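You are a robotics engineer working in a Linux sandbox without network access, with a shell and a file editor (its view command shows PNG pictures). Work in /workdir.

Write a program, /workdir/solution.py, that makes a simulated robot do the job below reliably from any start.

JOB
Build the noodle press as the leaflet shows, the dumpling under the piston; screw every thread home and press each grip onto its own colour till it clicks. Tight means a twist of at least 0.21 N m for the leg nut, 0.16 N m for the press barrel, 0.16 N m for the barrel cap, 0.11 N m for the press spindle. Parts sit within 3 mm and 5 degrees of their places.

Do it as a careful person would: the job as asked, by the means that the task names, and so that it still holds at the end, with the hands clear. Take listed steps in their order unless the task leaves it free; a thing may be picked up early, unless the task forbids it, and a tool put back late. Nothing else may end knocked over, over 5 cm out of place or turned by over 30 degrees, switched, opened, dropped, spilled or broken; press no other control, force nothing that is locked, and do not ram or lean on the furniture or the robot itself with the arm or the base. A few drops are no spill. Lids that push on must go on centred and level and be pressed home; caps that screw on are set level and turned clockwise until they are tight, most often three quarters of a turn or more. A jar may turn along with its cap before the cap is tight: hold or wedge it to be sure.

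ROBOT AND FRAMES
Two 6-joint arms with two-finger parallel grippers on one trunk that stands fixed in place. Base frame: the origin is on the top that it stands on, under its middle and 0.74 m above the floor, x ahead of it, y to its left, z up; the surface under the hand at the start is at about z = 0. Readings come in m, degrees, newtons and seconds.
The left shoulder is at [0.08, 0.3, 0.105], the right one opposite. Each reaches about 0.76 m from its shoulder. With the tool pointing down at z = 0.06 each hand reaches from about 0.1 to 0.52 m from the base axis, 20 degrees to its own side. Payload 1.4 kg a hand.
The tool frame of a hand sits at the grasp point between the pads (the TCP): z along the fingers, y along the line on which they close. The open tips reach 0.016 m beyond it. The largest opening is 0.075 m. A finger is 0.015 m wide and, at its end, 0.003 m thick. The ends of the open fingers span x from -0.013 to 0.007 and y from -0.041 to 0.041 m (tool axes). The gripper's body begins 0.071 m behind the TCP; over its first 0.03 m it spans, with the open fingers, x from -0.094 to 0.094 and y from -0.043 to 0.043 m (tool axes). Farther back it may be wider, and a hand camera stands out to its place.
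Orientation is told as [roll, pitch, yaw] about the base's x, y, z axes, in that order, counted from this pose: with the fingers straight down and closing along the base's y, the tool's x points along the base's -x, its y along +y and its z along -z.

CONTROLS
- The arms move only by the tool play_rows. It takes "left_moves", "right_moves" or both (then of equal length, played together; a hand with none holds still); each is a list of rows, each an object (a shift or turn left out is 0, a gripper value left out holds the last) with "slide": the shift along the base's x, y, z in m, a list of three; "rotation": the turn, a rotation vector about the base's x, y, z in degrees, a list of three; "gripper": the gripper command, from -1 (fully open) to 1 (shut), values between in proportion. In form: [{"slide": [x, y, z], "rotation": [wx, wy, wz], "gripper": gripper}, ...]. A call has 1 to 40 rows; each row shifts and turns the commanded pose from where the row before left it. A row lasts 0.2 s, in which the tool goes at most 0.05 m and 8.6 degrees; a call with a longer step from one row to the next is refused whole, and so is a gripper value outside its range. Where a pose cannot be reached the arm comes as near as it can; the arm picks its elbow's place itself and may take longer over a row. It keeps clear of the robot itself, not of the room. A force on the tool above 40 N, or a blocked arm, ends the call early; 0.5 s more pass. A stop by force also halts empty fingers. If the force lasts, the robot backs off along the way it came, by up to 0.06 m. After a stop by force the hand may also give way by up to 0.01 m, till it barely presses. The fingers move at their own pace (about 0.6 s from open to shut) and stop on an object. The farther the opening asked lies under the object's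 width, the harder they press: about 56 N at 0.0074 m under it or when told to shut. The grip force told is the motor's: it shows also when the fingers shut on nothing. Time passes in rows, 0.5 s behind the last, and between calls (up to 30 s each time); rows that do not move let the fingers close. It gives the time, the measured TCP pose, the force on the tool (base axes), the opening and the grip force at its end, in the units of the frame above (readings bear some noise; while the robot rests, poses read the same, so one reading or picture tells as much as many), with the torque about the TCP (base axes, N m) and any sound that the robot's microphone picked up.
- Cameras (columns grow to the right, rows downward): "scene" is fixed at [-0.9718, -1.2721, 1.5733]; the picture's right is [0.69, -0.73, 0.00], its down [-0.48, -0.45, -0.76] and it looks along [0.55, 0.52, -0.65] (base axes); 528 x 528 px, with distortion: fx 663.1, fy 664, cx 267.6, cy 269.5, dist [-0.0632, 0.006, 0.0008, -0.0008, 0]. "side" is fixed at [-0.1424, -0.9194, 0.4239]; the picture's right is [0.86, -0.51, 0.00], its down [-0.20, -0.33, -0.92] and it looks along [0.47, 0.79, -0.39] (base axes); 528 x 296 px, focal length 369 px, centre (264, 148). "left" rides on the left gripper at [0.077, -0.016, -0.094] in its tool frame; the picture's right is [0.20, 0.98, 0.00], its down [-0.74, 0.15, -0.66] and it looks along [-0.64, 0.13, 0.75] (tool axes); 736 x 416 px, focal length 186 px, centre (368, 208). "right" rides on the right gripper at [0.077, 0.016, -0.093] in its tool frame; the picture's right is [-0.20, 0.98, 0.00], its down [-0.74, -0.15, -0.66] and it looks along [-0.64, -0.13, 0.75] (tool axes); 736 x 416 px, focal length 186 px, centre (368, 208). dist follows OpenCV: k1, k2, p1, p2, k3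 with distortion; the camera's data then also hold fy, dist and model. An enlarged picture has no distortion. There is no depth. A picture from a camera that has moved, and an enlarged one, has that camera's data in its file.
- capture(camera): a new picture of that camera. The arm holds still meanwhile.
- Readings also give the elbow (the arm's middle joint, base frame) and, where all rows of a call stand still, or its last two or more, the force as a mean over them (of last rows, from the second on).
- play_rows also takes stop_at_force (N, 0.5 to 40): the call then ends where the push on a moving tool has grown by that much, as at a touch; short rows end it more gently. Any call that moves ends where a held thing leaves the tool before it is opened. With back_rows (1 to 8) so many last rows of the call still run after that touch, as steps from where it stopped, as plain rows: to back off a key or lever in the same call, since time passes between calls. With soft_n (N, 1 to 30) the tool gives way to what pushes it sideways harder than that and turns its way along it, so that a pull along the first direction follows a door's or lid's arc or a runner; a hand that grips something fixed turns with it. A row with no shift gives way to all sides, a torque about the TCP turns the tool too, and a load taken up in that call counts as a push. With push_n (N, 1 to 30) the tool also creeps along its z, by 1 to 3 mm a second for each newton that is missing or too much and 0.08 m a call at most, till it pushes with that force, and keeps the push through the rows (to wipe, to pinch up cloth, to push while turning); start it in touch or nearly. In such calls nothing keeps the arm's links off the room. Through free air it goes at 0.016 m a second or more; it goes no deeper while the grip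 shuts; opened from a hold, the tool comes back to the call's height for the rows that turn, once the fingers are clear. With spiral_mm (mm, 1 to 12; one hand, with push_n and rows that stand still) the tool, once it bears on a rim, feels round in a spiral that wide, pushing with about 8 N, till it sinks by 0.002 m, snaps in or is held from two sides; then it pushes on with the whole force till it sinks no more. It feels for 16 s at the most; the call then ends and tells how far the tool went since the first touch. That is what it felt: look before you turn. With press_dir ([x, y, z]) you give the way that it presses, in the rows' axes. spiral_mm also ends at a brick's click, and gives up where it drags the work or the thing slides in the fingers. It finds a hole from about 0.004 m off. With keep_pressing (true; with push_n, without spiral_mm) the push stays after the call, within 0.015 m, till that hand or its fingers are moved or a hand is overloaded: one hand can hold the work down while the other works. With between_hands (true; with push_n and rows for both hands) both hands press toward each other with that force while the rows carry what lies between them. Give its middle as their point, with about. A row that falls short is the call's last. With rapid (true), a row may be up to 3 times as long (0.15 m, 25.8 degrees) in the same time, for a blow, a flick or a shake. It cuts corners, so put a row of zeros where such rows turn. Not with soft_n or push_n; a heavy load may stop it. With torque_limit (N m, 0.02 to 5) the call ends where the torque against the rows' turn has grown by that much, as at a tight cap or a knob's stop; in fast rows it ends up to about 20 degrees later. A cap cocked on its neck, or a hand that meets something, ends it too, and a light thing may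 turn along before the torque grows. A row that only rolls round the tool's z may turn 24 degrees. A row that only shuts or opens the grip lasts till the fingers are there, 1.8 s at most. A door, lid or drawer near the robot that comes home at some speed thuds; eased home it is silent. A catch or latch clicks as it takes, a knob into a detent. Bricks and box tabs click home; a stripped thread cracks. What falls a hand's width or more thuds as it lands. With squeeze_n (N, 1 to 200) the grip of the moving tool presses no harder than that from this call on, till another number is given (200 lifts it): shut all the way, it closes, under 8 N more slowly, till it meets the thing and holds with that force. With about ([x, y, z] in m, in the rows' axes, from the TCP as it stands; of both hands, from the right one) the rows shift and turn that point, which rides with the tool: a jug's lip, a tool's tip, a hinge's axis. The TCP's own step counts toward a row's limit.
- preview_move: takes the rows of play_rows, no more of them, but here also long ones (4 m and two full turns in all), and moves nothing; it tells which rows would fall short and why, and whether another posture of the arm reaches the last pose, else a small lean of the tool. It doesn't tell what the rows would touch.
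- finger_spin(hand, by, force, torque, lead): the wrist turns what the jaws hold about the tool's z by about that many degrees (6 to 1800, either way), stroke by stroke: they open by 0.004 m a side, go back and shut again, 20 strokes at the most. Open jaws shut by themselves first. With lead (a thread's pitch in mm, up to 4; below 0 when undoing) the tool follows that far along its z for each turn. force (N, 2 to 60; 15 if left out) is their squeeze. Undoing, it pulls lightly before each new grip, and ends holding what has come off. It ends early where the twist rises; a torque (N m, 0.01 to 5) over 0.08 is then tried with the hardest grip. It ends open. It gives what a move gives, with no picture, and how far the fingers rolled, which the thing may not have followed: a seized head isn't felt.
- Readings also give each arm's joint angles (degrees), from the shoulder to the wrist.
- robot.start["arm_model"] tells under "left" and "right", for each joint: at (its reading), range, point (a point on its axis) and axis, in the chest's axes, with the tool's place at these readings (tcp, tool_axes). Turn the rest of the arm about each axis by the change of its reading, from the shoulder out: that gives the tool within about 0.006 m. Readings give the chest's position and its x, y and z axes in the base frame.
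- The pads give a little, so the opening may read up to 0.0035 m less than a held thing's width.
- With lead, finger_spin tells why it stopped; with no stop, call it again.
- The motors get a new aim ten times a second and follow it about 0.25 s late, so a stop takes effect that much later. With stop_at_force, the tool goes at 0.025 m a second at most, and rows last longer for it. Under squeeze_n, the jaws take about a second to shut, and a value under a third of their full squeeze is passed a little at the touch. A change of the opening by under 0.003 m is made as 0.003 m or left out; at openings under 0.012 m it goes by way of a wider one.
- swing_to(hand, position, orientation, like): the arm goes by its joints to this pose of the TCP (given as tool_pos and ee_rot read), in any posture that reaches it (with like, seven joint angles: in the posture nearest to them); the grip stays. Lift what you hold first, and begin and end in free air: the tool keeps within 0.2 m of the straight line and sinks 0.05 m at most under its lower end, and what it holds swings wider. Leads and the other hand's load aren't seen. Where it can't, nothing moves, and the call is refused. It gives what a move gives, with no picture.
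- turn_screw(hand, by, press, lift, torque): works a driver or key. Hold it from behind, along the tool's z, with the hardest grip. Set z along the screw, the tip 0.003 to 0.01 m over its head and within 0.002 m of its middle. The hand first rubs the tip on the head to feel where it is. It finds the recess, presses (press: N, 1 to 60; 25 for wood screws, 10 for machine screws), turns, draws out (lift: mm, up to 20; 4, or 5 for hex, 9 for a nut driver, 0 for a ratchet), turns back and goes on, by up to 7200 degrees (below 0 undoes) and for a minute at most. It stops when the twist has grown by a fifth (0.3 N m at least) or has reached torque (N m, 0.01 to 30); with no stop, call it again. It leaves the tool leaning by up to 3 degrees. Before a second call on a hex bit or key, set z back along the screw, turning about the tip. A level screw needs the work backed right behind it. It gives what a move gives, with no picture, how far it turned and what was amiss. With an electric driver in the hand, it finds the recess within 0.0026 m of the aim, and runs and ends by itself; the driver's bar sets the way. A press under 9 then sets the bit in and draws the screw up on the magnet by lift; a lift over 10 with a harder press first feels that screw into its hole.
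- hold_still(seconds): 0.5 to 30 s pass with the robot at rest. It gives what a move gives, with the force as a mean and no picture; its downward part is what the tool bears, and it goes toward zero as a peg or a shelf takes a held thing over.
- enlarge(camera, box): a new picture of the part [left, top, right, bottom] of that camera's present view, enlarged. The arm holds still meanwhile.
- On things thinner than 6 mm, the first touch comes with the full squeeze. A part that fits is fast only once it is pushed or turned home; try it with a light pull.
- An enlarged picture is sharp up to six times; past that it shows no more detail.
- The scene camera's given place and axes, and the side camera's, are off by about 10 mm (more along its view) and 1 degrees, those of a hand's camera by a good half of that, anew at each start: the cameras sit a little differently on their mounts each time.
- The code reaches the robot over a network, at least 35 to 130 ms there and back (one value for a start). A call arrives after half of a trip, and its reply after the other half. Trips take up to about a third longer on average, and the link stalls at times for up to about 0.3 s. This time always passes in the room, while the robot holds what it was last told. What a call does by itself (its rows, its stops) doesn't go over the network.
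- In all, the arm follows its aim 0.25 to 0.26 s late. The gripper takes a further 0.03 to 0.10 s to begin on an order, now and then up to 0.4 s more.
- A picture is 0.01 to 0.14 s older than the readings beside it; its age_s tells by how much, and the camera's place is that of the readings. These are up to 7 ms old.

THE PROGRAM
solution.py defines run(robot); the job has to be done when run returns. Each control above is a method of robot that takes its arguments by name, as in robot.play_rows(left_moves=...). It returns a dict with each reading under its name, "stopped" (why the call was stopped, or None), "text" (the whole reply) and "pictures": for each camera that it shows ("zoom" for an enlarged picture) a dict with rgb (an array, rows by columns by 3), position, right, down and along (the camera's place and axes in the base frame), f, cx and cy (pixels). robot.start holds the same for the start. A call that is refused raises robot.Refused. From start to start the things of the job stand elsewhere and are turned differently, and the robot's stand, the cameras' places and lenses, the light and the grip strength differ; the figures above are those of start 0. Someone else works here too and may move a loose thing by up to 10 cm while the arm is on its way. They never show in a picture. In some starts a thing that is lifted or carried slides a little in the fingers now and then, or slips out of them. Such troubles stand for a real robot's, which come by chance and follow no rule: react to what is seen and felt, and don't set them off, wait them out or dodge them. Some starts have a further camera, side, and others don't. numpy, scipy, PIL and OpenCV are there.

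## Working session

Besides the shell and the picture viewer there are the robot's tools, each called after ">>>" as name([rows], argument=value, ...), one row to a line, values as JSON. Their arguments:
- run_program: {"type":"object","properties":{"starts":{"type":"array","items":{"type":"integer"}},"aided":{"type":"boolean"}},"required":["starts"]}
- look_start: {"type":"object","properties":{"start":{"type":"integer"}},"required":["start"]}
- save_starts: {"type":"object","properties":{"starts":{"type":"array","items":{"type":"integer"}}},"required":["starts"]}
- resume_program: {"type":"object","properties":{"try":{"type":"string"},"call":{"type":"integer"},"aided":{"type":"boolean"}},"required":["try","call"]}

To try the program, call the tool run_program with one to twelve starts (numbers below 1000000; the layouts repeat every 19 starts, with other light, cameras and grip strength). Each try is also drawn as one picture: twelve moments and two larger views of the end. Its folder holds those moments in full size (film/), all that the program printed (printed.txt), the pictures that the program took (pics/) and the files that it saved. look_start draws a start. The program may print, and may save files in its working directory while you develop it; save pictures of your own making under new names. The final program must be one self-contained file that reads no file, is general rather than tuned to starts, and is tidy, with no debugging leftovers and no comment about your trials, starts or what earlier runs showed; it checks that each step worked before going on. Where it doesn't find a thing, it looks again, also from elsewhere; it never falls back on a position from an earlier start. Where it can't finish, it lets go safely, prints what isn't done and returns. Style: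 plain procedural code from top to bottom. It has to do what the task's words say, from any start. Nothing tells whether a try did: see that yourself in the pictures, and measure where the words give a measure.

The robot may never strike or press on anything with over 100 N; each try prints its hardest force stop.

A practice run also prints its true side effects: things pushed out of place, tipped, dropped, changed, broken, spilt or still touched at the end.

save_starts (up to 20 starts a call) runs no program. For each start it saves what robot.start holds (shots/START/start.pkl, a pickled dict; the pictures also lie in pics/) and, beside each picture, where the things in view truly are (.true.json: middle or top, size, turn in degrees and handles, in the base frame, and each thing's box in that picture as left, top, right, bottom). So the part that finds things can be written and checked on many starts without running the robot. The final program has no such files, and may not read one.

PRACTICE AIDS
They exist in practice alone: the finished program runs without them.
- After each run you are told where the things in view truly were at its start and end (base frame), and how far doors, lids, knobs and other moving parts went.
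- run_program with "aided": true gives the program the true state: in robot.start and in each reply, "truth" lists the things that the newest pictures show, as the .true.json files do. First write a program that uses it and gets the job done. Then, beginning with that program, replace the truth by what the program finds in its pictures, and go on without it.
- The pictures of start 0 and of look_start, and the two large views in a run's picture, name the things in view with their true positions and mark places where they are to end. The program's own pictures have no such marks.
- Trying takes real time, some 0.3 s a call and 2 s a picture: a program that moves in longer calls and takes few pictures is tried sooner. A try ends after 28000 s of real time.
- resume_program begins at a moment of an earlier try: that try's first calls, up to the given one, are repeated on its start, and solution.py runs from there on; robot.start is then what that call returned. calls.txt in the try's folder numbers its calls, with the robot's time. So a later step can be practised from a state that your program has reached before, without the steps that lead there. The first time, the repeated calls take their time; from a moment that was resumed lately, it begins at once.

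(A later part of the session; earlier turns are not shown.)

```bash
cd /workdir; cat /tmp/plantest_plain.txt | tail -40; cat dev/tr.sh; dev/tr.sh 100_start18 170 | grep -v "comb \|way round\|nip" | tail -70
```

```text
4 barrel None OK [0.56 0.19] gap 42 0s ['l c1.6/0.4 t23', 'down 0', 'r c0.9/0.5 t15']
4 dumpling None OK [0.55 0.29] gap 189 1s ['l c0.7/-0.0 t15', 'down 0', 'r c1.1/1.0 t23']
4 red grip None OK [ 0.52 -0.52] gap 62 1s ['r c3.1/1.7 t23', 'down 99', 'r c0.7/0.1 t30']
missing green grip
4 green grip None OK [0.3 0.6] gap 193 1s ['l c0.3/0.2 t38', 'down 0', 'r c0.5/0.4 t38']
5 dish None OK [0.41 0.27] gap 33 0s ['l c0.5/0.3 t33', 'down 0', 'r c0.9/0.4 t33']
5 barrel None OK [0.59 0.18] gap 90 0s ['l c2.0/0.5 t30', 'down 0', 'r c0.8/0.5 t15']
5 red grip None OK [ 0.14 -0.14] gap 32 1s ['r c1.1/0.8 t0', 'down 90', 'r c0.6/0.1 t30']
missing green grip
5 green grip None OK [0.3 0.6] gap 193 1s ['l c0.4/0.3 t30', 'down 0', 'r c0.3/0.2 t45']
6 leg 3 None OK [ 0.48 -0.11] gap 0 0s ['r c1.1/0.3 t15', 'down 0', 'l c0.6/0.3 t8']
missing green grip
7 red grip None OK [ 0.18 -0.22] gap 56 1s ['r c1.6/1.2 t15', 'down 90', 'l c1.4/0.8 t15']
missing green grip
8 red grip None OK [ 0.52 -0.21] gap 17 2s ['r c1.7/0.9 t15', 'down 99', 'r c0.6/0.1 t23']
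missing green grip
9 barrel None OK [0.41 0.26] gap 173 0s ['l c0.6/0.2 t8', 'down 0', 'r c0.9/0.5 t15']
missing green grip
9 green grip None OK [0.3 0.6] gap 193 0s ['l c0.3/0.2 t38', 'down 0', 'r c0.4/0.2 t45']
missing nut 3
10 red grip None OK [ 0.56 -0.01] gap 66 4s ['r c3.0/1.1 t45', 'down 99', 'l c0.9/0.3 t15']
missing green grip
11 green grip None OK [0.3 0.6] gap 193 0s ['l c0.3/0.3 t38', 'down 0', 'r c0.4/0.2 t45']
12 barrel None OK [0.59 0.14] gap 40 0s ['l c2.1/0.5 t30', 'down 0', 'r c0.9/0.5 t15']
missing green grip
12 green grip None OK [0.3 0.6] gap 193 0s ['l c0.3/0.3 t38', 'down 0', 'r c0.4/0.2 t45']
13 nut 3 None OK [ 0.46 -0.22] gap 60 0s ['r c0.6/0.3 t8', 'down 0', 'l c1.4/1.1 t23']
missing green grip
14 red grip None OK [ 0.26 -0.2 ] gap 131 1s ['r c0.9/0.3 t8', 'down 81', 'l c1.2/0.2 t30']
missing green grip
missing nut 3
15 red grip None OK [ 0.34 -0.19] gap 117 1s ['r c1.1/0.8 t0', 'down 90', 'l c0.9/0.6 t8']
16 barrel None OK [0.65 0.05] gap 51 1s ['l c3.9/0.8 t45', 'down 0', 'r c0.9/0.5 t15']
missing green grip
16 green grip None OK [0.3 0.6] gap 193 0s ['l c0.3/0.3 t38', 'down 0', 'r c0.4/0.3 t45']
17 barrel None OK [0.54 0.13] gap 94 0s ['l c1.6/0.4 t23', 'down 0', 'r c0.9/0.5 t15']
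17 red grip None OK [ 0.32 -0.71] gap 97 1s ['r c2.0/0.8 t15', 'down 90', 'r c0.7/0.1 t30']
missing green grip
17 green grip None OK [0.3 0.6] gap 193 1s ['l c0.3/0.2 t38', 'down 0', 'r c0.4/0.2 t45']
missing green grip
#!/bin/bash
# compact trace: tr.sh RUN [width]
grep -v "wind\|height\|^==\|entered\|stopped in row.*torque\| fit \|lowered" /workdir/runs/$1*/trace.txt | cut -c1-${2:-150}
echo fits: $(awk '/ take /{if(n)printf "%s:%d ",nm,n; n=0; nm=$4$5} / fit /{n++} END{printf "%s:%d\n",nm,n}' /workdir/runs/$1*/trace.txt)
grep "^==" /workdir/runs/$1*/trace.txt | tail -1
[350 t480] take nut 2 right cost 0.52 placing 0.35 tilt 8 [ 0.327 -0.403  0.   ]
   [415 t624] tighten nut 2 [-16.0, -118.0, -21.0, 78.0]
   [428 t642] tightened True twist 0.52 F[-2 -4  0] T0.52 g25.4 [-16.0, -118.0, -21.0, 78.0]
[431 t646] DONE nut 2 [([0.136, -0.084], -84.0, 0, 0.094)]
[437 t656] take nut 3 right cost 0.55 placing 0.34 tilt 8 [ 0.25  -0.273  0.   ]
   [497 t782] tighten nut 3 [-16.0, -118.0, -21.0, 78.0]
   [501 t788] tightened True twist 0.50 F[ 0 -2  1] T0.50 g26.5 [-16.0, -118.0, -21.0, 78.0]
[503 t790] DONE nut 3 [([0.239, -0.177], 97.0, 0, 0.094)]
[503 t790] take die right cost 0.70 placing 0.67 tilt 8 [ 0.193 -0.52   0.   ]
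[530 t826] DONE die [([0.214, -0.1], -175.0, 0, 0.094)]
[530 t826] take barrel left cost 1.72 placing 0.96 tilt 23 [0.521 0.239 0.   ]
barrel: it is no longer where it was
[535 t834] find barrel
   [537 t837] looked from elsewhere barrel 0.01 []
[543 t842] found barrel [0.563 0.184 0.001] lean 0 [([0.565, 0.184], -21.0, 0, 0.0)]
[543 t842] take barrel left cost 2.71 placing 1.16 tilt 23 [0.563 0.184 0.001]
   [582 t889] looked from elsewhere barrel 0.73 [([0.214, -0.101], -85.0, 0, 0.1)]
   [605 t955] tighten barrel [-16.0, -118.0, -82.0, 78.0]
   [609 t961] tightened True twist 0.99 F[-2 -8  0] T0.99 g54.4 [-16.0, -118.0, -85.0, 78.0]
[613 t966] DONE barrel [([0.213, -0.101], -85.0, 0, 0.094)]
[619 t975] take dumpling right cost 1.19 placing 1.08 tilt 23 [ 0.126  0.094 -0.001]
   [674 t1040] looked from elsewhere dumpling 1.00 [([0.213, -0.101], 45.0, 0, 0.097)]
[674 t1040] DONE dumpling [([0.213, -0.101], 45.0, 0, 0.097)]
[674 t1040] take piston right cost 0.81 placing 0.71 tilt 30 [ 0.42  -0.475  0.   ]
[712 t1088] DONE piston [([0.213, -0.1], -16.0, 0, 0.133)]
[714 t1090] take cap right cost 1.58 placing 1.20 tilt 15 [ 0.102 -0.494  0.   ]
   [765 t1186] tighten cap [-16.0, 17.0, -85.0, 78.0]
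   [772 t1196] tightened True twist 0.71 F[5 2 3] T0.70 g60.8 [-16.0, 3.0, -85.0, 78.0]
[775 t1200] DONE cap [([0.213, -0.101], 3.0, 0, 0.162)]
[775 t1200] take spindle right cost 0.98 placing 0.85 tilt 38 [ 0.406 -0.341  0.005]
   [802 t1235] pull True [ 0.4  0.5 -0.  -0.4] F[1 2 5] T-0.02 g15.5 [([0.214, -0.1, 0.018], 78.0, 0, [0.0, 0.036])]
   [954 t1507] tighten spindle [64.0, 3.0, -85.0, 78.0]
   [959 t1514] tightened True twist 0.74 F[ 2 -2 -1] T0.73 g17.3 [60.0, 3.0, -85.0, 78.0]
[961 t1516] DONE spindle [([0.213, -0.101], 60.0, 0, 0.168)]
[963 t1517] take red grip right cost 2.03 placing 0.56 tilt 53 [ 0.258 -0.449  0.01 ]
   [1007 t1569] pinch red grip left [60.0, 3.0, -85.0, 78.0] [([0.192, -0.137], -135.0, 0, 0.23)]
red grip: the way to it is blocked
   [1011 t1581] looked from elsewhere red grip 0.93 [([0.192, -0.137], -135.0, 0, 0.23)]
   [1014 t1585] pinch red grip left [60.0, 3.0, -85.0, 78.0] [([0.192, -0.137], -135.0, 0, 0.23)]
red grip: the way to it is blocked
   [1017 t1598] looked from elsewhere red grip 0.93 [([0.192, -0.137], -135.0, 0, 0.23)]
   [1019 t1601] pinch red grip left [60.0, 3.0, -85.0, 78.0] [([0.192, -0.137], -135.0, 0, 0.23)]
red grip: the way to it is blocked
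   [1023 t1614] looked from elsewhere red grip 0.95 [([0.192, -0.137], -135.0, 0, 0.23)]
   [1026 t1618] pinch red grip left [60.0, 3.0, -85.0, 78.0] [([0.192, -0.137], -135.0, 0, 0.23)]
red grip: the way to it is blocked
   [1029 t1630] looked from elsewhere red grip 0.95 [([0.192, -0.137], -135.0, 0, 0.23)]
   [1031 t1633] pinch red grip left [60.0, 3.0, -85.0, 78.0] [([0.192, -0.137], -135.0, 0, 0.23)]
red grip: the way to it is blocked
   [1034 t1646] looked from elsewhere red grip 0.95 [([0.192, -0.137], -135.0, 0, 0.23)]
   [1036 t1649] pinch red grip left [60.0, 3.0, -85.0, 78.0] [([0.192, -0.137], -135.0, 0, 0.23)]
red grip: the way to it is blocked
[1037 t1654] FAILED red grip [([0.192, -0.137], -135.0, 0, 0.23)]
[1037 t1654] take green grip right cost 1.00 placing 0.65 tilt 98 [ 0.38  -0.544  0.01 ]
[1053 t1673] set down green grip
[1062 t1685] take green grip right cost 0.66 placing 0.19 tilt 68 [ 0.153 -0.547  0.01 ]
   [1082 t1711] SLID green grip 0.78 [ -0.   -8.9   3.7 -17.4  -0.2  -0.2]
   [1094 t1724] SLID green grip 0.73 [ 0.1  4.9 -1.  16.9  0.8  0.1]
   [1153 t1793] NOT ENTERED [-4.7 -6.6 51.3 -1.6 -0.5] F[ 0 -1 -2] T-0.06 g19.3
green grip: it did not go in
[1153 t1793] set down green grip
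[1162 t1806] take green grip right cost 1.50 placing 0.34 tilt 68 [ 0.083 -0.551  0.01 ]
   [1226 t1882] pinch green grip left [60.0, 3.0, -85.0, 78.0] []
   [1238] heard: snap
   [1238 t1902] tighten spindle [60.0, 3.0, -85.0, 78.0]
   [1240 t1904] tightened True twist 0.45 F[-4 -1  1] T0.29 g36.4 [60.0, 3.0, -85.0, 78.0]
[1243 t1907] DONE green grip []
Not done: red grip
fits: dishleft:2 leg1:1 leg2:1 leg3:1 plateleft:1 nut1:3 nut2:3 nut3:1 dieright:1 barrelleft:2 dumplingright:3 pistonright:1 capright:2 spindleright:2 redgrip:3 greengrip:18 greengrip:9
== [1246] end  sim 1914 real 2258 (waiting 2067)
```

View /workdir/runs/100_start18/film.png

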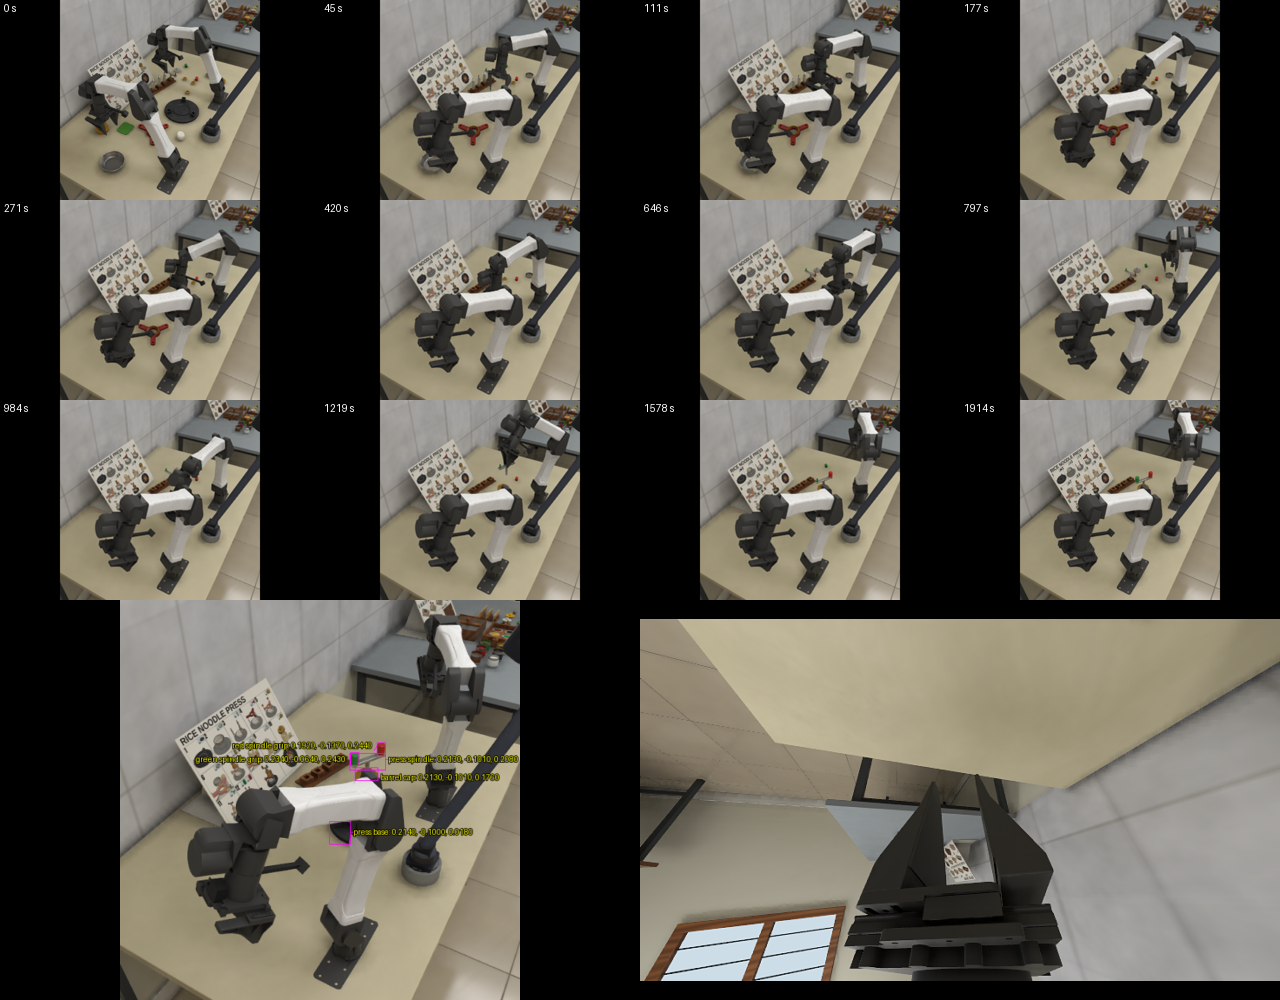

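```bash
cd /workdir && cat src/p5_motion.py; ls runs/100_start18/*.pkl | tr '\n' ' '; cat dev/harness.py | head -120
```

```text
# ---------------------------------------------------------------- moving

TRAVEL_ROOM = 0.018
FRICTION = np.array([0.05, 0.15, 0.15, 0.6, 0.38, 0.55]) * DEG
rig = {}


class Trouble(Exception):
    """A step did not go as planned."""


def read_tool(reply, side):
    axes = Rotation.from_euler("xyz", reply[side + "_ee_rot"], degrees=True).as_matrix()
    return pose(reply[side + "_tool_pos"] - ROOT[side], axes) @ DOWNWARD


def note_reading(reply):
    for side in SIDES:
        arms[side]["gap"] = reply[side + "_finger_gap"]
        arms[side]["grip"] = reply[side + "_finger_force"]
        arms[side]["force"] = np.array(reply[side + "_wrist_force"])
        arms[side]["torque"] = np.array(reply[side + "_ft_torque"])
        note_joints(side, solve_chain(read_tool(reply, side)))


def start_afresh(side):
    """At the start and after a stop, the motors are told to stay where they are."""
    arm = arms[side]
    arm.update({"told": arm["joints"], "aim": arm["joints"], "way": 0.0})


def order(control, **arguments):
    """Calls one of the robot's controls, and notices when a part has left a hand."""
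    try:
        reply = getattr(rig["robot"], control)(**arguments)
    except rig["robot"].Refused as refusal:
        raise Trouble(str(refusal)) from None
    for sound in re.findall("snap|click|pop", str(reply.get("heard"))):
        rig["clicked"] = sound != "pop"
    if "left_tool_pos" in reply:
        note_reading(reply)
        reply["stopped"] = reply["stopped"] or ("out of reach" if "out of reach" in reply["text"] else None)
        for side in SIDES:
            stopped = reply["stopped"] if side + "_moves" in arguments else None
            if stopped:
                start_afresh(side)
            for name in held_by(side):
                if arms[side]["gap"] < arms[side]["least gap"] or "left the tool" in str(stopped):
                    lose(name)
                    raise Trouble("it slipped out of the hand")
    return reply


def lose(name):
    """Forgets a part, but for where it was last."""
    rig["last seen"][name] = where(name)
    if belief["parent"][name] not in SIDES:
        rig["last rest"][name] = belief["parent"][name], belief["value"][name]
    del parts[name]


def held_by(side):
    return [name for name in parts if belief["parent"][name] == side]


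def rows_along(tools):
    return [{"slide": (last[:3, 3] - first[:3, 3]).tolist(),
             "rotation": (turn_vector(last[:3, :3] @ first[:3, :3].T) / DEG).tolist()} for first, last in zip(tools, tools[1:])]


def tell_motors(side, joints, touch=False):
    """The poses, from the last one told, that take the joints through these readings in spite of their friction.

    A miss of the last aim, the more so after a long way through free air, shows where the command truly stands.
    """
    arm = arms[side]
    gain, limit = 1 - 0.65 * np.exp(-arm["way"] / (25 * DEG)), 0.1 * DEG * (arm["way"] > 0) + 0.03 * arm["way"]
    told = arm["told"] - np.clip(gain * (arm["aim"] - arm["joints"]), -limit, limit)
    steps, leads = np.diff(np.vstack([arm["joints"], joints]), axis=0), [np.zeros(6)]
    for step in steps:
        leads.append(np.clip(leads[-1] + step / (0.12 * DEG), -1, 1))
    commands = np.vstack([told, joints + FRICTION * leads[1:]])
    arm.update({"told": commands[-1], "aim": joints[-1], "way": 0.0 if touch else length(steps).sum()})
    return chain(commands)[:, 6]


def rows_through(tools, pace):
    """Rows along a fine path of poses, at that share of the full speed, easing in and out."""
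    steps = twist_of(inverse(tools[:-1]) @ tools[1:])
    efforts = np.r_[0, np.cumsum(np.maximum(length(steps[:, :3]) / 0.048, length(steps[:, 3:]) / (8.3 * DEG)) + 1e-9)]
    count = int(np.ceil(efforts[-1] / pace + (1 if efforts[-1] > 0.6 * pace else 0)))
    shares = np.r_[0.5, np.ones(count - 2), 0.5] if count > 1 else np.ones(1)
    marks = np.interp(np.cumsum(shares) / shares.sum() * efforts[-1], efforts, np.arange(len(tools)))
    indices = np.minimum(marks.astype(int), len(steps) - 1)
    return rows_along([tools[0], *tools[indices] @ nudge((marks - indices)[:, None] * steps[indices])])


def grip_row(gap):
    return {"gripper": float(np.clip(1 - 2 * gap / WIDEST, -1, 1))}


def play(side, joints, pace=1.0, gap=None, touch=False, **options):
    """Sets the fingers' gap, if given, and sends the arm through these joint readings; tells why it was stopped."""
    if np.isnan(joints).any():
        return "out of reach"
    rows = rows_through(tell_motors(side, np.atleast_2d(joints), touch), pace) + [{"slide": [0, 0, 0]}]
    rows = rows if gap is None else [grip_row(gap)] + rows
    for first in range(0, len(rows), 40):
        stopped = order("play_rows", **{side + "_moves": rows[first:first + 40]}, rapid=bool(pace > 1), **options)["stopped"]
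        if stopped and re.search("force|blocked", stopped):
            raise Trouble("the hand met something")
        if stopped:
            return stopped
    return None


def slide_to(side, tool, pace=0.5, **options):
    """Takes the tool straight to a true pose."""
    return play(side, joints_for(side, between(where(side), tool, np.linspace(0, 1, 13)[1:])), pace, **options)


def set_gap(side, gap, **options):
    return order("play_rows", **{side + "_moves": [grip_row(gap)]}, **options)


def room_from_robot(side, joints, balls):
    """How far balls in the tool's frame are from the arms' feet and from their own arm, as the robot reckons it."""
    frames, across = chain(joints), np.r_[ROOT[OTHER[side]] - ROOT[side], 0]
    hand, room = moved_balls(frames[:, 6], balls), np.full(len(joints), 1.0)
    fixed = np.vstack([FOOT_BALLS, FOOT_BALLS + across, ARM_BALLS[0] + across])
    body = np.concatenate([np.broadcast_to(fixed, (len(joints), *fixed.shape)), moved_balls(frames[:, 0], ARM_BALLS[0]),
                           moved_balls(frames[:, 1], ARM_BALLS[1][:3])], axis=1)
    for ball in np.moveaxis(body, 1, 0):
        near = length(ball[:, :3] - apply(frames[:, 6], (0, 0, -0.07))) < 0.24
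        gaps = length(hand[near, :, :3] - ball[near, None, :3]) - hand[near, :, 3] - ball[near, 3:]
        room[near] = np.minimum(room[near], gaps.min(axis=1))
    return np.maximum(room - 4 * MM, room / 3)


def clearance(side, joints, gap, load=None, skip=()):
    """The least distance between the arm, with a load of balls in its tool's frame, and all but the skipped parts or arm."""
    reachable = joint_room(joints) > 0
    result = np.full(reachable.shape, -1.0)
    if not reachable.any():
        return result
    balls = arm_balls(side, joints[reachable], gap, links=(3, 2, 1))
    hand = hand_balls(gap)
    if load is not None:
        balls = np.concatenate([moved_balls(true_chain(side, joints[reachable])[:, 6], load), balls], axis=1)
    centres, radii = balls[..., :3], balls[..., 3]
    wall = where("leaflet")[0, 3] + 0.19 if "leaflet" in parts else 0.45 + 0.55 * centres[..., 2]
    gaps = np.minimum(centres[..., 2] - rig["floor"], wall - centres[..., 0])
    for name, model in parts.items():
        if name not in skip and belief["parent"][name] != side:
            frame = where(name)
            near = length(centres - apply(frame, model["middle"])) < model["radius"] + radii + 0.035
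            if near.any():
                gaps[near] = np.minimum(gaps[near], distance_to(model, apply(inverse(frame), centres[near])))
    other = arm_balls(OTHER[side], arms[OTHER[side]]["joints"], arms[OTHER[side]]["gap"])
    other = other[(other[:, 3] > 0.004) & (OTHER[side] not in skip)]
    for ball in other[(length(other[:, None, :3] - centres[:, ::8].reshape(-1, 3)) < 0.2).any(axis=1)]:
        gaps = np.minimum(gaps, length(centres - ball[:3]) - ball[3] - 0.02)
    own = room_from_robot(side, joints[reachable], hand if load is None else np.vstack([hand, load]))
    result[reachable] = np.minimum(np.minimum((gaps - radii).min(axis=1), own), 0.035)
    return result


def near_the_robot(tools):
    return length(tools[:, None, :2, 3] - [ROOT["left"][:2], ROOT["right"][:2], (0, 0)]).min() < 0.21


def refused_rows(side, joints):
    """The steps between these joint readings at which the robot, which keeps clear of itself, would fall short."""
    if not near_the_robot(true_chain(side, joints)[:, 6]):
        return []
    text = order("preview_move", **{side + "_moves": rows_along(chain(joints)[:, 6])})["text"]
    refused = re.search(r"fall short: row ([\d, ]+)", text)
    return [int(row) for row in re.findall(r"\d+", refused.group(1))] if refused else []


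def load_balls(name, in_hand):
    samples = np.vstack(parts[name]["edges"])[::8, :3]
    points = apply(in_hand, np.vstack([parts[name]["corners"][::2], samples]))
    return np.c_[points, np.zeros(len(points))]


def load_of(side):
    return load_balls(held_by(side)[0], belief["value"][held_by(side)[0]]) if held_by(side) else None


def joint_line(first, last):
    return np.linspace(first, last, 2 + int(length((last - first) * [1, 1, 1, 0.6, 0.6, 0.4]) / 0.025))


def room_at(side, joints):
    """The clearance of the arm with its present grip and load."""
    return clearance(side, np.clip(joints, JOINT_LOW + 1e-3, JOINT_HIGH - 1e-3), arms[side]["gap"], load_of(side))


def way_out(side, joints):
    """Joint readings close by, with more room, that the arm can go to straight from these."""
    for _ in range(3):
        room = room_at(side, joints[None])[0]
        if room > 0.7 * TRAVEL_ROOM:
            return
        twists = chance.normal(size=(200, 6)) * [0.012, 0.008, 0.012, 0.15, 0.15, 0.05] + [0, 0, -0.022, 0, 0, 0]
        ends = joints_for(side, true_chain(side, joints)[6] @ nudge(twists))
        ends, turns = ends[joint_room(ends) > DEG], length(twists[joint_room(ends) > DEG, 3:])
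        rooms = room_at(side, np.linspace(joints, ends, 8)[1:])
        worth = np.where(rooms.min(axis=0) > min(room, 3 * MM) - MM, rooms[-1] + 2 * rooms.min(axis=0) - 0.02 * turns, -1)
        if not len(ends) or worth.max() == -1:
            return
        joints = ends[worth.argmax()]
        yield joints


def get_clear(side):
    for joints in way_out(side, arms[side]["joints"]):
        play(side, joint_line(arms[side]["joints"], joints)[1:], 0.5)


def free_ways(side, start, goal, detours=120):
    """Ways to the goal that touch nothing known, as their corners in joint readings, the shortest first."""
    ends = np.array([start, goal])
    slack = room_at(side, ends) - MM

    def free(first, last):
        joints = joint_line(first, last)
        needed = np.minimum(TRAVEL_ROOM, (slack + 0.03 * length(joints[:, None] - ends)).min(axis=1))
        return all((room_at(side, joints[some]) >= needed[some]).all() for some in (slice(None, None, 5), slice(None)))

    if free(start, goal):
        yield [start, goal]
    vias = chance.normal(size=(4 * detours, 6)) * [0.25, 0.35, 0.35, 0.4, 0.3, 0.3] + [0, -0.3, -0.1, 0, 0, 0]
    vias = vias * chance.uniform(0.2, 1.5, (len(vias), 1)) + start + (goal - start) * chance.uniform(-0.1, 1.1, (len(vias), 1))
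    vias = vias[(joint_room(vias) > 4 * DEG) & (room_at(side, vias) > TRAVEL_ROOM + 0.005)]
    from_start, to_goal = [], []
    for via in vias[np.argsort(length(vias - start) + length(vias - goal))][:detours]:
        leaves, arrives = free(start, via), free(via, goal)
        if leaves and arrives:
            yield [start, via, goal]
        pairs = [(via, late) for late in to_goal[-3:] if leaves] + [(early, via) for early in from_start[-3:] if arrives]
        yield from ([start, early, late, goal] for early, late in pairs if not (leaves and arrives) and free(early, late))
        from_start += [via] * leaves
        to_goal += [via] * arrives


def ways_to(side, goal):
    """The straight way if it is free, then ways that first leave and last enter any narrow place."""
    start = arms[side]["joints"]
    yield from free_ways(side, start, goal, 0)
    for _ in range(2):
        out, into = [start, *way_out(side, start)], [goal, *way_out(side, goal)]
        for _, corners in zip(range(12), free_ways(side, out[-1], into[-1])):
            yield out[:-1] + corners + into[-2::-1]


def steps_along(corners):
    """A way in as many steps as a preview takes."""
    count = min(12, 36 // (len(corners) - 1))
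    return np.vstack([corners[0], *(np.linspace(*leg, 1 + count)[1:] for leg in zip(corners, corners[1:]))])


def permitted(side, tools, gap):
    """Whether the robot would let the hand go to these poses."""
    if not near_the_robot(tools):
        return True
    if abs(arms[side]["gap"] - gap) > 2 * MM and not held_by(side):
        set_gap(side, gap, squeeze_n=200)
    park(OTHER[side])
    goals = joints_for(side, tools)
    steps = steps_along(next(ways_to(side, goals[0]), [arms[side]["joints"], goals[0]]))
    return max(refused_rows(side, np.vstack([steps, goals[1:]])), default=0) < len(steps) - 1


def travel(side, goal):
    """Takes the arm around all known things to these joint readings; tells whether it arrived."""
    for corners in ways_to(side, goal) if joint_room(goal) > 0 else ():
        if not refused_rows(side, steps_along(corners)):
            legs = zip(corners, corners[1:])
            stopped = any(play(side, joint_line(*leg)[1:], 0.75 if held_by(side) else 1.0) for leg in legs)
            return not stopped and length(arms[side]["joints"] - goal) < 6 * DEG
    return False


def come_to(side, tool):
    """Travels to a true pose in a narrow place, the last of the way slowly; tells whether it arrived."""
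    goal = joints_for(side, tool)
    way = [goal, *way_out(side, goal)] if joint_room(goal) > 0 else [goal]
    return travel(side, way.pop()) and not any(
        play(side, joint_line(arms[side]["joints"], joints)[1:], 0.4) for joints in way[::-1])
runs/100_start18/ck_102.pkl runs/100_start18/ck_1037.pkl runs/100_start18/ck_1243.pkl runs/100_start18/ck_1246.pkl runs/100_start18/ck_132.pkl runs/100_start18/ck_165.pkl runs/100_start18/ck_199.pkl runs/100_start18/ck_232.pkl runs/100_start18/ck_267.pkl runs/100_start18/ck_350.pkl runs/100_start18/ck_431.pkl runs/100_start18/ck_503.pkl runs/100_start18/ck_530.pkl runs/100_start18/ck_613.pkl runs/100_start18/ck_674.pkl runs/100_start18/ck_712.pkl runs/100_start18/ck_775.pkl runs/100_start18/ck_961.pkl runs/100_start18/log.pkl runs/100_start18/s0071.pkl runs/100_start18/s0080.pkl runs/100_start18/s0089.pkl runs/100_start18/s0093.pkl runs/100_start18/s0095.pkl runs/100_start18/s0097.pkl runs/100_start18/s0100.pkl runs/100_start18/s0107.pkl runs/100_start18/s0108.pkl runs/100_start18/s0111.pkl runs/100_start18/s0117.pkl runs/100_start18/s0119.pkl runs/100_start18/s0122.pkl runs/100_start18/s0129.pkl runs/100_start18/s0132.pkl runs/100_start18/s0137.pkl runs/100_start18/s0138.pkl runs/100_start18/s0141.pkl runs/100_start18/s0147.pkl runs/100_start18/s0149.pkl runs/100_start18/s0152.pkl runs/100_start18/s0165.pkl runs/100_start18/s0169.pkl runs/100_start18/s0170.pkl runs/100_start18/s0173.pkl runs/100_start18/s0179.pkl runs/100_start18/s0181.pkl runs/100_start18/s0185.pkl runs/100_start18/s0199.pkl runs/100_start18/s0204.pkl runs/100_start18/s0205.pkl runs/100_start18/s0208.pkl runs/100_start18/s0214.pkl runs/100_start18/s0216.pkl runs/100_start18/s0218.pkl runs/100_start18/s0232.pkl runs/100_start18/s0237.pkl runs/100_start18/s0238.pkl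 runs/100_start18/s0242.pkl runs/100_start18/s0248.pkl runs/100_start18/s0250.pkl runs/100_start18/s0254.pkl runs/100_start18/s0267.pkl runs/100_start18/s0274.pkl runs/100_start18/s0275.pkl runs/100_start18/s0281.pkl runs/100_start18/s0287.pkl runs/100_start18/s0289.pkl runs/100_start18/s0292.pkl runs/100_start18/s0298.pkl runs/100_start18/s0300.pkl runs/100_start18/s0309.pkl runs/100_start18/s0310.pkl runs/100_start18/s0315.pkl runs/100_start18/s0320.pkl runs/100_start18/s0325.pkl runs/100_start18/s0331.pkl runs/100_start18/s0337.pkl runs/100_start18/s0354.pkl runs/100_start18/s0355.pkl runs/100_start18/s0357.pkl runs/100_start18/s0363.pkl runs/100_start18/s0365.pkl runs/100_start18/s0371.pkl runs/100_start18/s0377.pkl runs/100_start18/s0379.pkl runs/100_start18/s0388.pkl runs/100_start18/s0389.pkl runs/100_start18/s0394.pkl runs/100_start18/s0400.pkl runs/100_start18/s0405.pkl runs/100_start18/s0410.pkl runs/100_start18/s0414.pkl runs/100_start18/s0441.pkl runs/100_start18/s0442.pkl runs/100_start18/s0446.pkl runs/100_start18/s0452.pkl runs/100_start18/s0455.pkl runs/100_start18/s0460.pkl runs/100_start18/s0468.pkl runs/100_start18/s0469.pkl runs/100_start18/s0474.pkl runs/100_start18/s0479.pkl runs/100_start18/s0484.pkl runs/100_start18/s0492.pkl runs/100_start18/s0496.pkl runs/100_start18/s0507.pkl runs/100_start18/s0508.pkl runs/100_start18/s0512.pkl runs/100_start18/s0515.pkl runs/100_start18/s0517.pkl runs/100_start18/s0521.pkl runs/100_start18/s0530.pkl runs/100_start18/s0534.pkl runs/100_start18/s0535.pkl runs/100_start18/s0537.pkl runs/100_start18/s0539.pkl runs/100_start18/s0542.pkl runs/100_start18/s0546.pkl runs/100_start18/s0547.pkl runs/100_start18/s0553.pkl runs/100_start18/s0559.pkl runs/100_start18/s0561.pkl runs/100_start18/s0566.pkl runs/100_start18/s0572.pkl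 runs/100_start18/s0574.pkl runs/100_start18/s0582.pkl runs/100_start18/s0592.pkl runs/100_start18/s0597.pkl runs/100_start18/s0601.pkl runs/100_start18/s0625.pkl runs/100_start18/s0626.pkl runs/100_start18/s0630.pkl runs/100_start18/s0637.pkl runs/100_start18/s0640.pkl runs/100_start18/s0644.pkl runs/100_start18/s0655.pkl runs/100_start18/s0657.pkl runs/100_start18/s0672.pkl runs/100_start18/s0674.pkl runs/100_start18/s0678.pkl runs/100_start18/s0679.pkl runs/100_start18/s0682.pkl runs/100_start18/s0688.pkl runs/100_start18/s0690.pkl runs/100_start18/s0694.pkl runs/100_start18/s0712.pkl runs/100_start18/s0718.pkl runs/100_start18/s0719.pkl runs/100_start18/s0724.pkl runs/100_start18/s0727.pkl runs/100_start18/s0730.pkl runs/100_start18/s0734.pkl runs/100_start18/s0740.pkl runs/100_start18/s0742.pkl runs/100_start18/s0743.pkl runs/100_start18/s0748.pkl runs/100_start18/s0753.pkl runs/100_start18/s0758.pkl runs/100_start18/s0764.pkl runs/100_start18/s0778.pkl runs/100_start18/s0779.pkl runs/100_start18/s0783.pkl runs/100_start18/s0786.pkl runs/100_start18/s0788.pkl runs/100_start18/s0791.pkl runs/100_start18/s0798.pkl runs/100_start18/s0804.pkl runs/100_start18/s0805.pkl runs/100_start18/s0809.pkl runs/100_start18/s0818.pkl runs/100_start18/s0821.pkl runs/100_start18/s0830.pkl runs/100_start18/s0833.pkl runs/100_start18/s0842.pkl runs/100_start18/s0851.pkl runs/100_start18/s0860.pkl runs/100_start18/s0869.pkl runs/100_start18/s0880.pkl runs/100_start18/s0889.pkl runs/100_start18/s0899.pkl runs/100_start18/s0902.pkl runs/100_start18/s0911.pkl runs/100_start18/s0914.pkl runs/100_start18/s0923.pkl runs/100_start18/s0931.pkl runs/100_start18/s0940.pkl runs/100_start18/s0943.pkl runs/100_start18/s0952.pkl runs/100_start18/s0967.pkl runs/100_start18/s0968.pkl runs/100_start18/s0974.pkl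 runs/100_start18/s0979.pkl runs/100_start18/s0981.pkl runs/100_start18/s0985.pkl runs/100_start18/s0992.pkl runs/100_start18/s0994.pkl runs/100_start18/s1004.pkl runs/100_start18/s1011.pkl runs/100_start18/s1017.pkl runs/100_start18/s1023.pkl runs/100_start18/s1029.pkl runs/100_start18/s1034.pkl runs/100_start18/s1040.pkl runs/100_start18/s1041.pkl runs/100_start18/s1045.pkl runs/100_start18/s1051.pkl runs/100_start18/s1053.pkl runs/100_start18/s1055.pkl runs/100_start18/s1062.pkl runs/100_start18/s1065.pkl runs/100_start18/s1066.pkl runs/100_start18/s1071.pkl runs/100_start18/s1076.pkl runs/100_start18/s1078.pkl runs/100_start18/s1082.pkl runs/100_start18/s1085.pkl runs/100_start18/s1092.pkl runs/100_start18/s1094.pkl runs/100_start18/s1102.pkl runs/100_start18/s1104.pkl runs/100_start18/s1110.pkl runs/100_start18/s1112.pkl runs/100_start18/s1118.pkl runs/100_start18/s1120.pkl runs/100_start18/s1126.pkl runs/100_start18/s1128.pkl runs/100_start18/s1134.pkl runs/100_start18/s1136.pkl runs/100_start18/s1142.pkl runs/100_start18/s1144.pkl runs/100_start18/s1150.pkl runs/100_start18/s1152.pkl runs/100_start18/s1156.pkl runs/100_start18/s1162.pkl runs/100_start18/s1165.pkl runs/100_start18/s1166.pkl runs/100_start18/s1169.pkl runs/100_start18/s1175.pkl runs/100_start18/s1177.pkl runs/100_start18/s1180.pkl runs/100_start18/s1186.pkl runs/100_start18/s1188.pkl runs/100_start18/s1194.pkl runs/100_start18/s1196.pkl runs/100_start18/s1202.pkl runs/100_start18/s1204.pkl runs/100_start18/s1210.pkl runs/100_start18/s1212.pkl runs/100_start18/s1223.pkl runs/100_start18/s1230.pkl runs/100_start18/s1233.pkl runs/100_start18/s1243.pkl import sys, time, pickle, traceback, os
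from dbg import *
import eng
H={'n':0,'log':[],'truth':{},'t0':time.time(),'verbose':False,'last':None}
_order=eng.order
def order(control,**kw):
    t=time.time()
    H['n']+=1
    try: r=_order(control,**kw)
    except Trouble as e: print('   [%d] TROUBLE in order: %s'%(H['n'],e)); raise
    H['wait']=H.get('wait',0)+time.time()-t
    if r.get('truth'): H['truth']=r['truth']
    d={k:v for k,v in r.items() if k not in('pictures',)}
    d['pictures']={c:{a:b for a,b in p.items() if a!='rgb'} for c,p in r.get('pictures',{}).items()}
    H['log'].append((H['n'],control,kw,d))
    if 'left_tool_pos' in r: H['last']=r
    extra=[l for l in r.get('text','').split('\n') if l and not l.startswith(('left_','right_','chest','t:','left joints','right joints','truth','stops so far','hardest press'))] if control not in('capture','enlarge','preview_move') else []
    if extra: print('   [%d] %s'%(H['n'],' | '.join(extra)[:200]))
    return r
eng.order=order
def state(): return dict(belief=belief,parts=list(parts),arms=arms,rig={k:v for k,v in rig.items() if k!='robot'},n=H['n'])
def checkpoint(label):
    pickle.dump(state(),open('ck_%d.pkl'%H['n'],'wb'))
    print('== [%d] %s  sim %.0f real %.0f (waiting %.0f)'%(H['n'],label,H['last']['t'] if H['last'] else 0,time.time()-H['t0'],H.get('wait',0)))
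def restore(run,n,robot=None):
    import glob
    s=pickle.load(open(glob.glob(f'/workdir/runs/{run}*/ck_{n}.pkl')[0],'rb'))
    belief.update(s['belief']); parts.clear(); parts.update({k:SHAPES[kind_of(k)] for k in s['parts']})
    for k in SIDES: arms[k].clear(); arms[k].update(s['arms'][k])
    rig.update(s['rig']); rig['robot']=robot; H['n']=s['n']
    rig.setdefault('table span',np.array([-.33,.33])); rig.setdefault('last seen',{}); rig.setdefault('last rest',{}); rig.setdefault('base astray',False); rig.setdefault('unrest',0); rig.setdefault('done',[]); rig.setdefault('mat',np.zeros((0,3)))
    if robot is not None and 'told' not in arms['left']: note_reading(robot.start); [start_afresh(s) for s in SIDES]
    if robot is not None: note_reading(robot.start); H['last']=robot.start; H['truth']=robot.start.get('truth',[])
    if 'mount 1' not in parts:
        add_part("pole", pose(-ROOT["left"]), FIXED, "left root")
        for number, side in enumerate(SIDES, 1): add_part(f"mount {number}", raised(-ROOT[side][2]), FIXED, side + " root")
def dump(): pickle.dump(H['log'],open('log.pkl','wb'))
def gauge(tr):
    """world <- truth transform from matched parts"""
    A=[];B=[]
    for n in('base','dish','plate','barrel','cap','spindle','die','piston'):
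        if n in parts and n in tr: A.append(tr[n][:2,3]); B.append(where(n)[:2,3])
    A=np.array(A);B=np.array(B)
    k=length(A-B-(A-B)[0])<.04; A=A[k];B=B[k]
    a=A-A.mean(0);b=B-B.mean(0); ang=np.arctan2((a[:,0]*b[:,1]-a[:,1]*b[:,0]).sum(),(a*b).sum()+1e-9)
    return pose([*B.mean(0),0])@spin(2,ang)@pose([*-A.mean(0),0])
def compare(truth):
    tr=truth_poses(truth); G=gauge(tr); print('  gauge',mmdeg(twist_of(G))[[0,1,5]],end=' '); errs=[]
    for n,T in tr.items():
        c=[m for m in parts if kind_of(m)==kind_of(n)]; T=G@T
        if not c: continue
        ax=SHAPES[kind_of(n)]['middle']*[0,0,1]; mid=apply(T,ax); m=min(c,key=lambda m:length(apply(where(m),ax)-mid)); d=(apply(where(m),ax)-mid)/MM
        if length(d)>4: print('OFF',n,d.round(0),end='; ')
        else: errs.append(length(d))
    print('median %.1f'%np.median(errs),'missing:',[n for n in LOOSE_PARTS+('leaflet','spindle') if n not in parts])
def guard(work):
    def run(robot):
        try: work(robot)
        except Exception: traceback.print_exc(file=sys.stdout)
        finally: checkpoint('end'); dump()
    return run
def save(pic,name,**kw): cv2.imwrite(name+'.png',overlay(pic,**kw)[:,:,::-1])
PICS=[]
_track_all=eng.track_all
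def track_all(picture,first=()):
    r=_track_all(picture,first)
    if H.get('show'):
        open('matches.txt','a').write('[%d] '%H['n']+' '.join('%s %.2f'%(k,v) for k,v in r.items() if v is not None)+'\n')
        st=state(); st['belief']=belief|{'cover':belief['cover'].astype(np.float32)}
        pickle.dump((st,{'rgb':cv2.imencode('.jpg',picture['rgb'],[cv2.IMWRITE_JPEG_QUALITY,97])[1],'f':picture['f'],'cx':picture['centre'][0]+.5,'cy':picture['centre'][1]+.5},picture['side']),open('s%04d.pkl'%H['n'],'wb'))
    return r
eng.track_all=track_all
def tell(label,side,name=None,frame=None):
    r=H['last']
    print('[%d] t%.0f %s'%(H['n'],r['t'],label),'F',np.round(r.get(side+'_mean force',r[side+'_wrist_force']),1),'T',np.round(r[side+'_ft_torque'],2),'gap %.1f/%.0fN'%(r[side+'_finger_gap']/MM,r[side+'_finger_force']),'' if name is None else mmdeg(miss_of(name,frame)).round(1))
def truth_of(word):
    return [(t['centre'],t['yaw'],t['tilt'],t['foot_top_z']) for t in H['truth'] if word in t['name']]

def snapshot(path):
    s,shot,side=pickle.load(open(path,'rb'))
    if shot['rgb'].ndim<3: shot['rgb']=cv2.imdecode(shot['rgb'],1); s['belief']['cover']=s['belief']['cover'].astype(float)+1e-11*np.eye(len(s['belief']['cover']))
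    belief.update(s['belief']); parts.clear(); parts.update({k:SHAPES[kind_of(k)] for k in s['parts']})
    for k in SIDES: arms[k].clear(); arms[k].update(s['arms'][k])
    rig.update(s['rig']); return prepare(side,shot)
```

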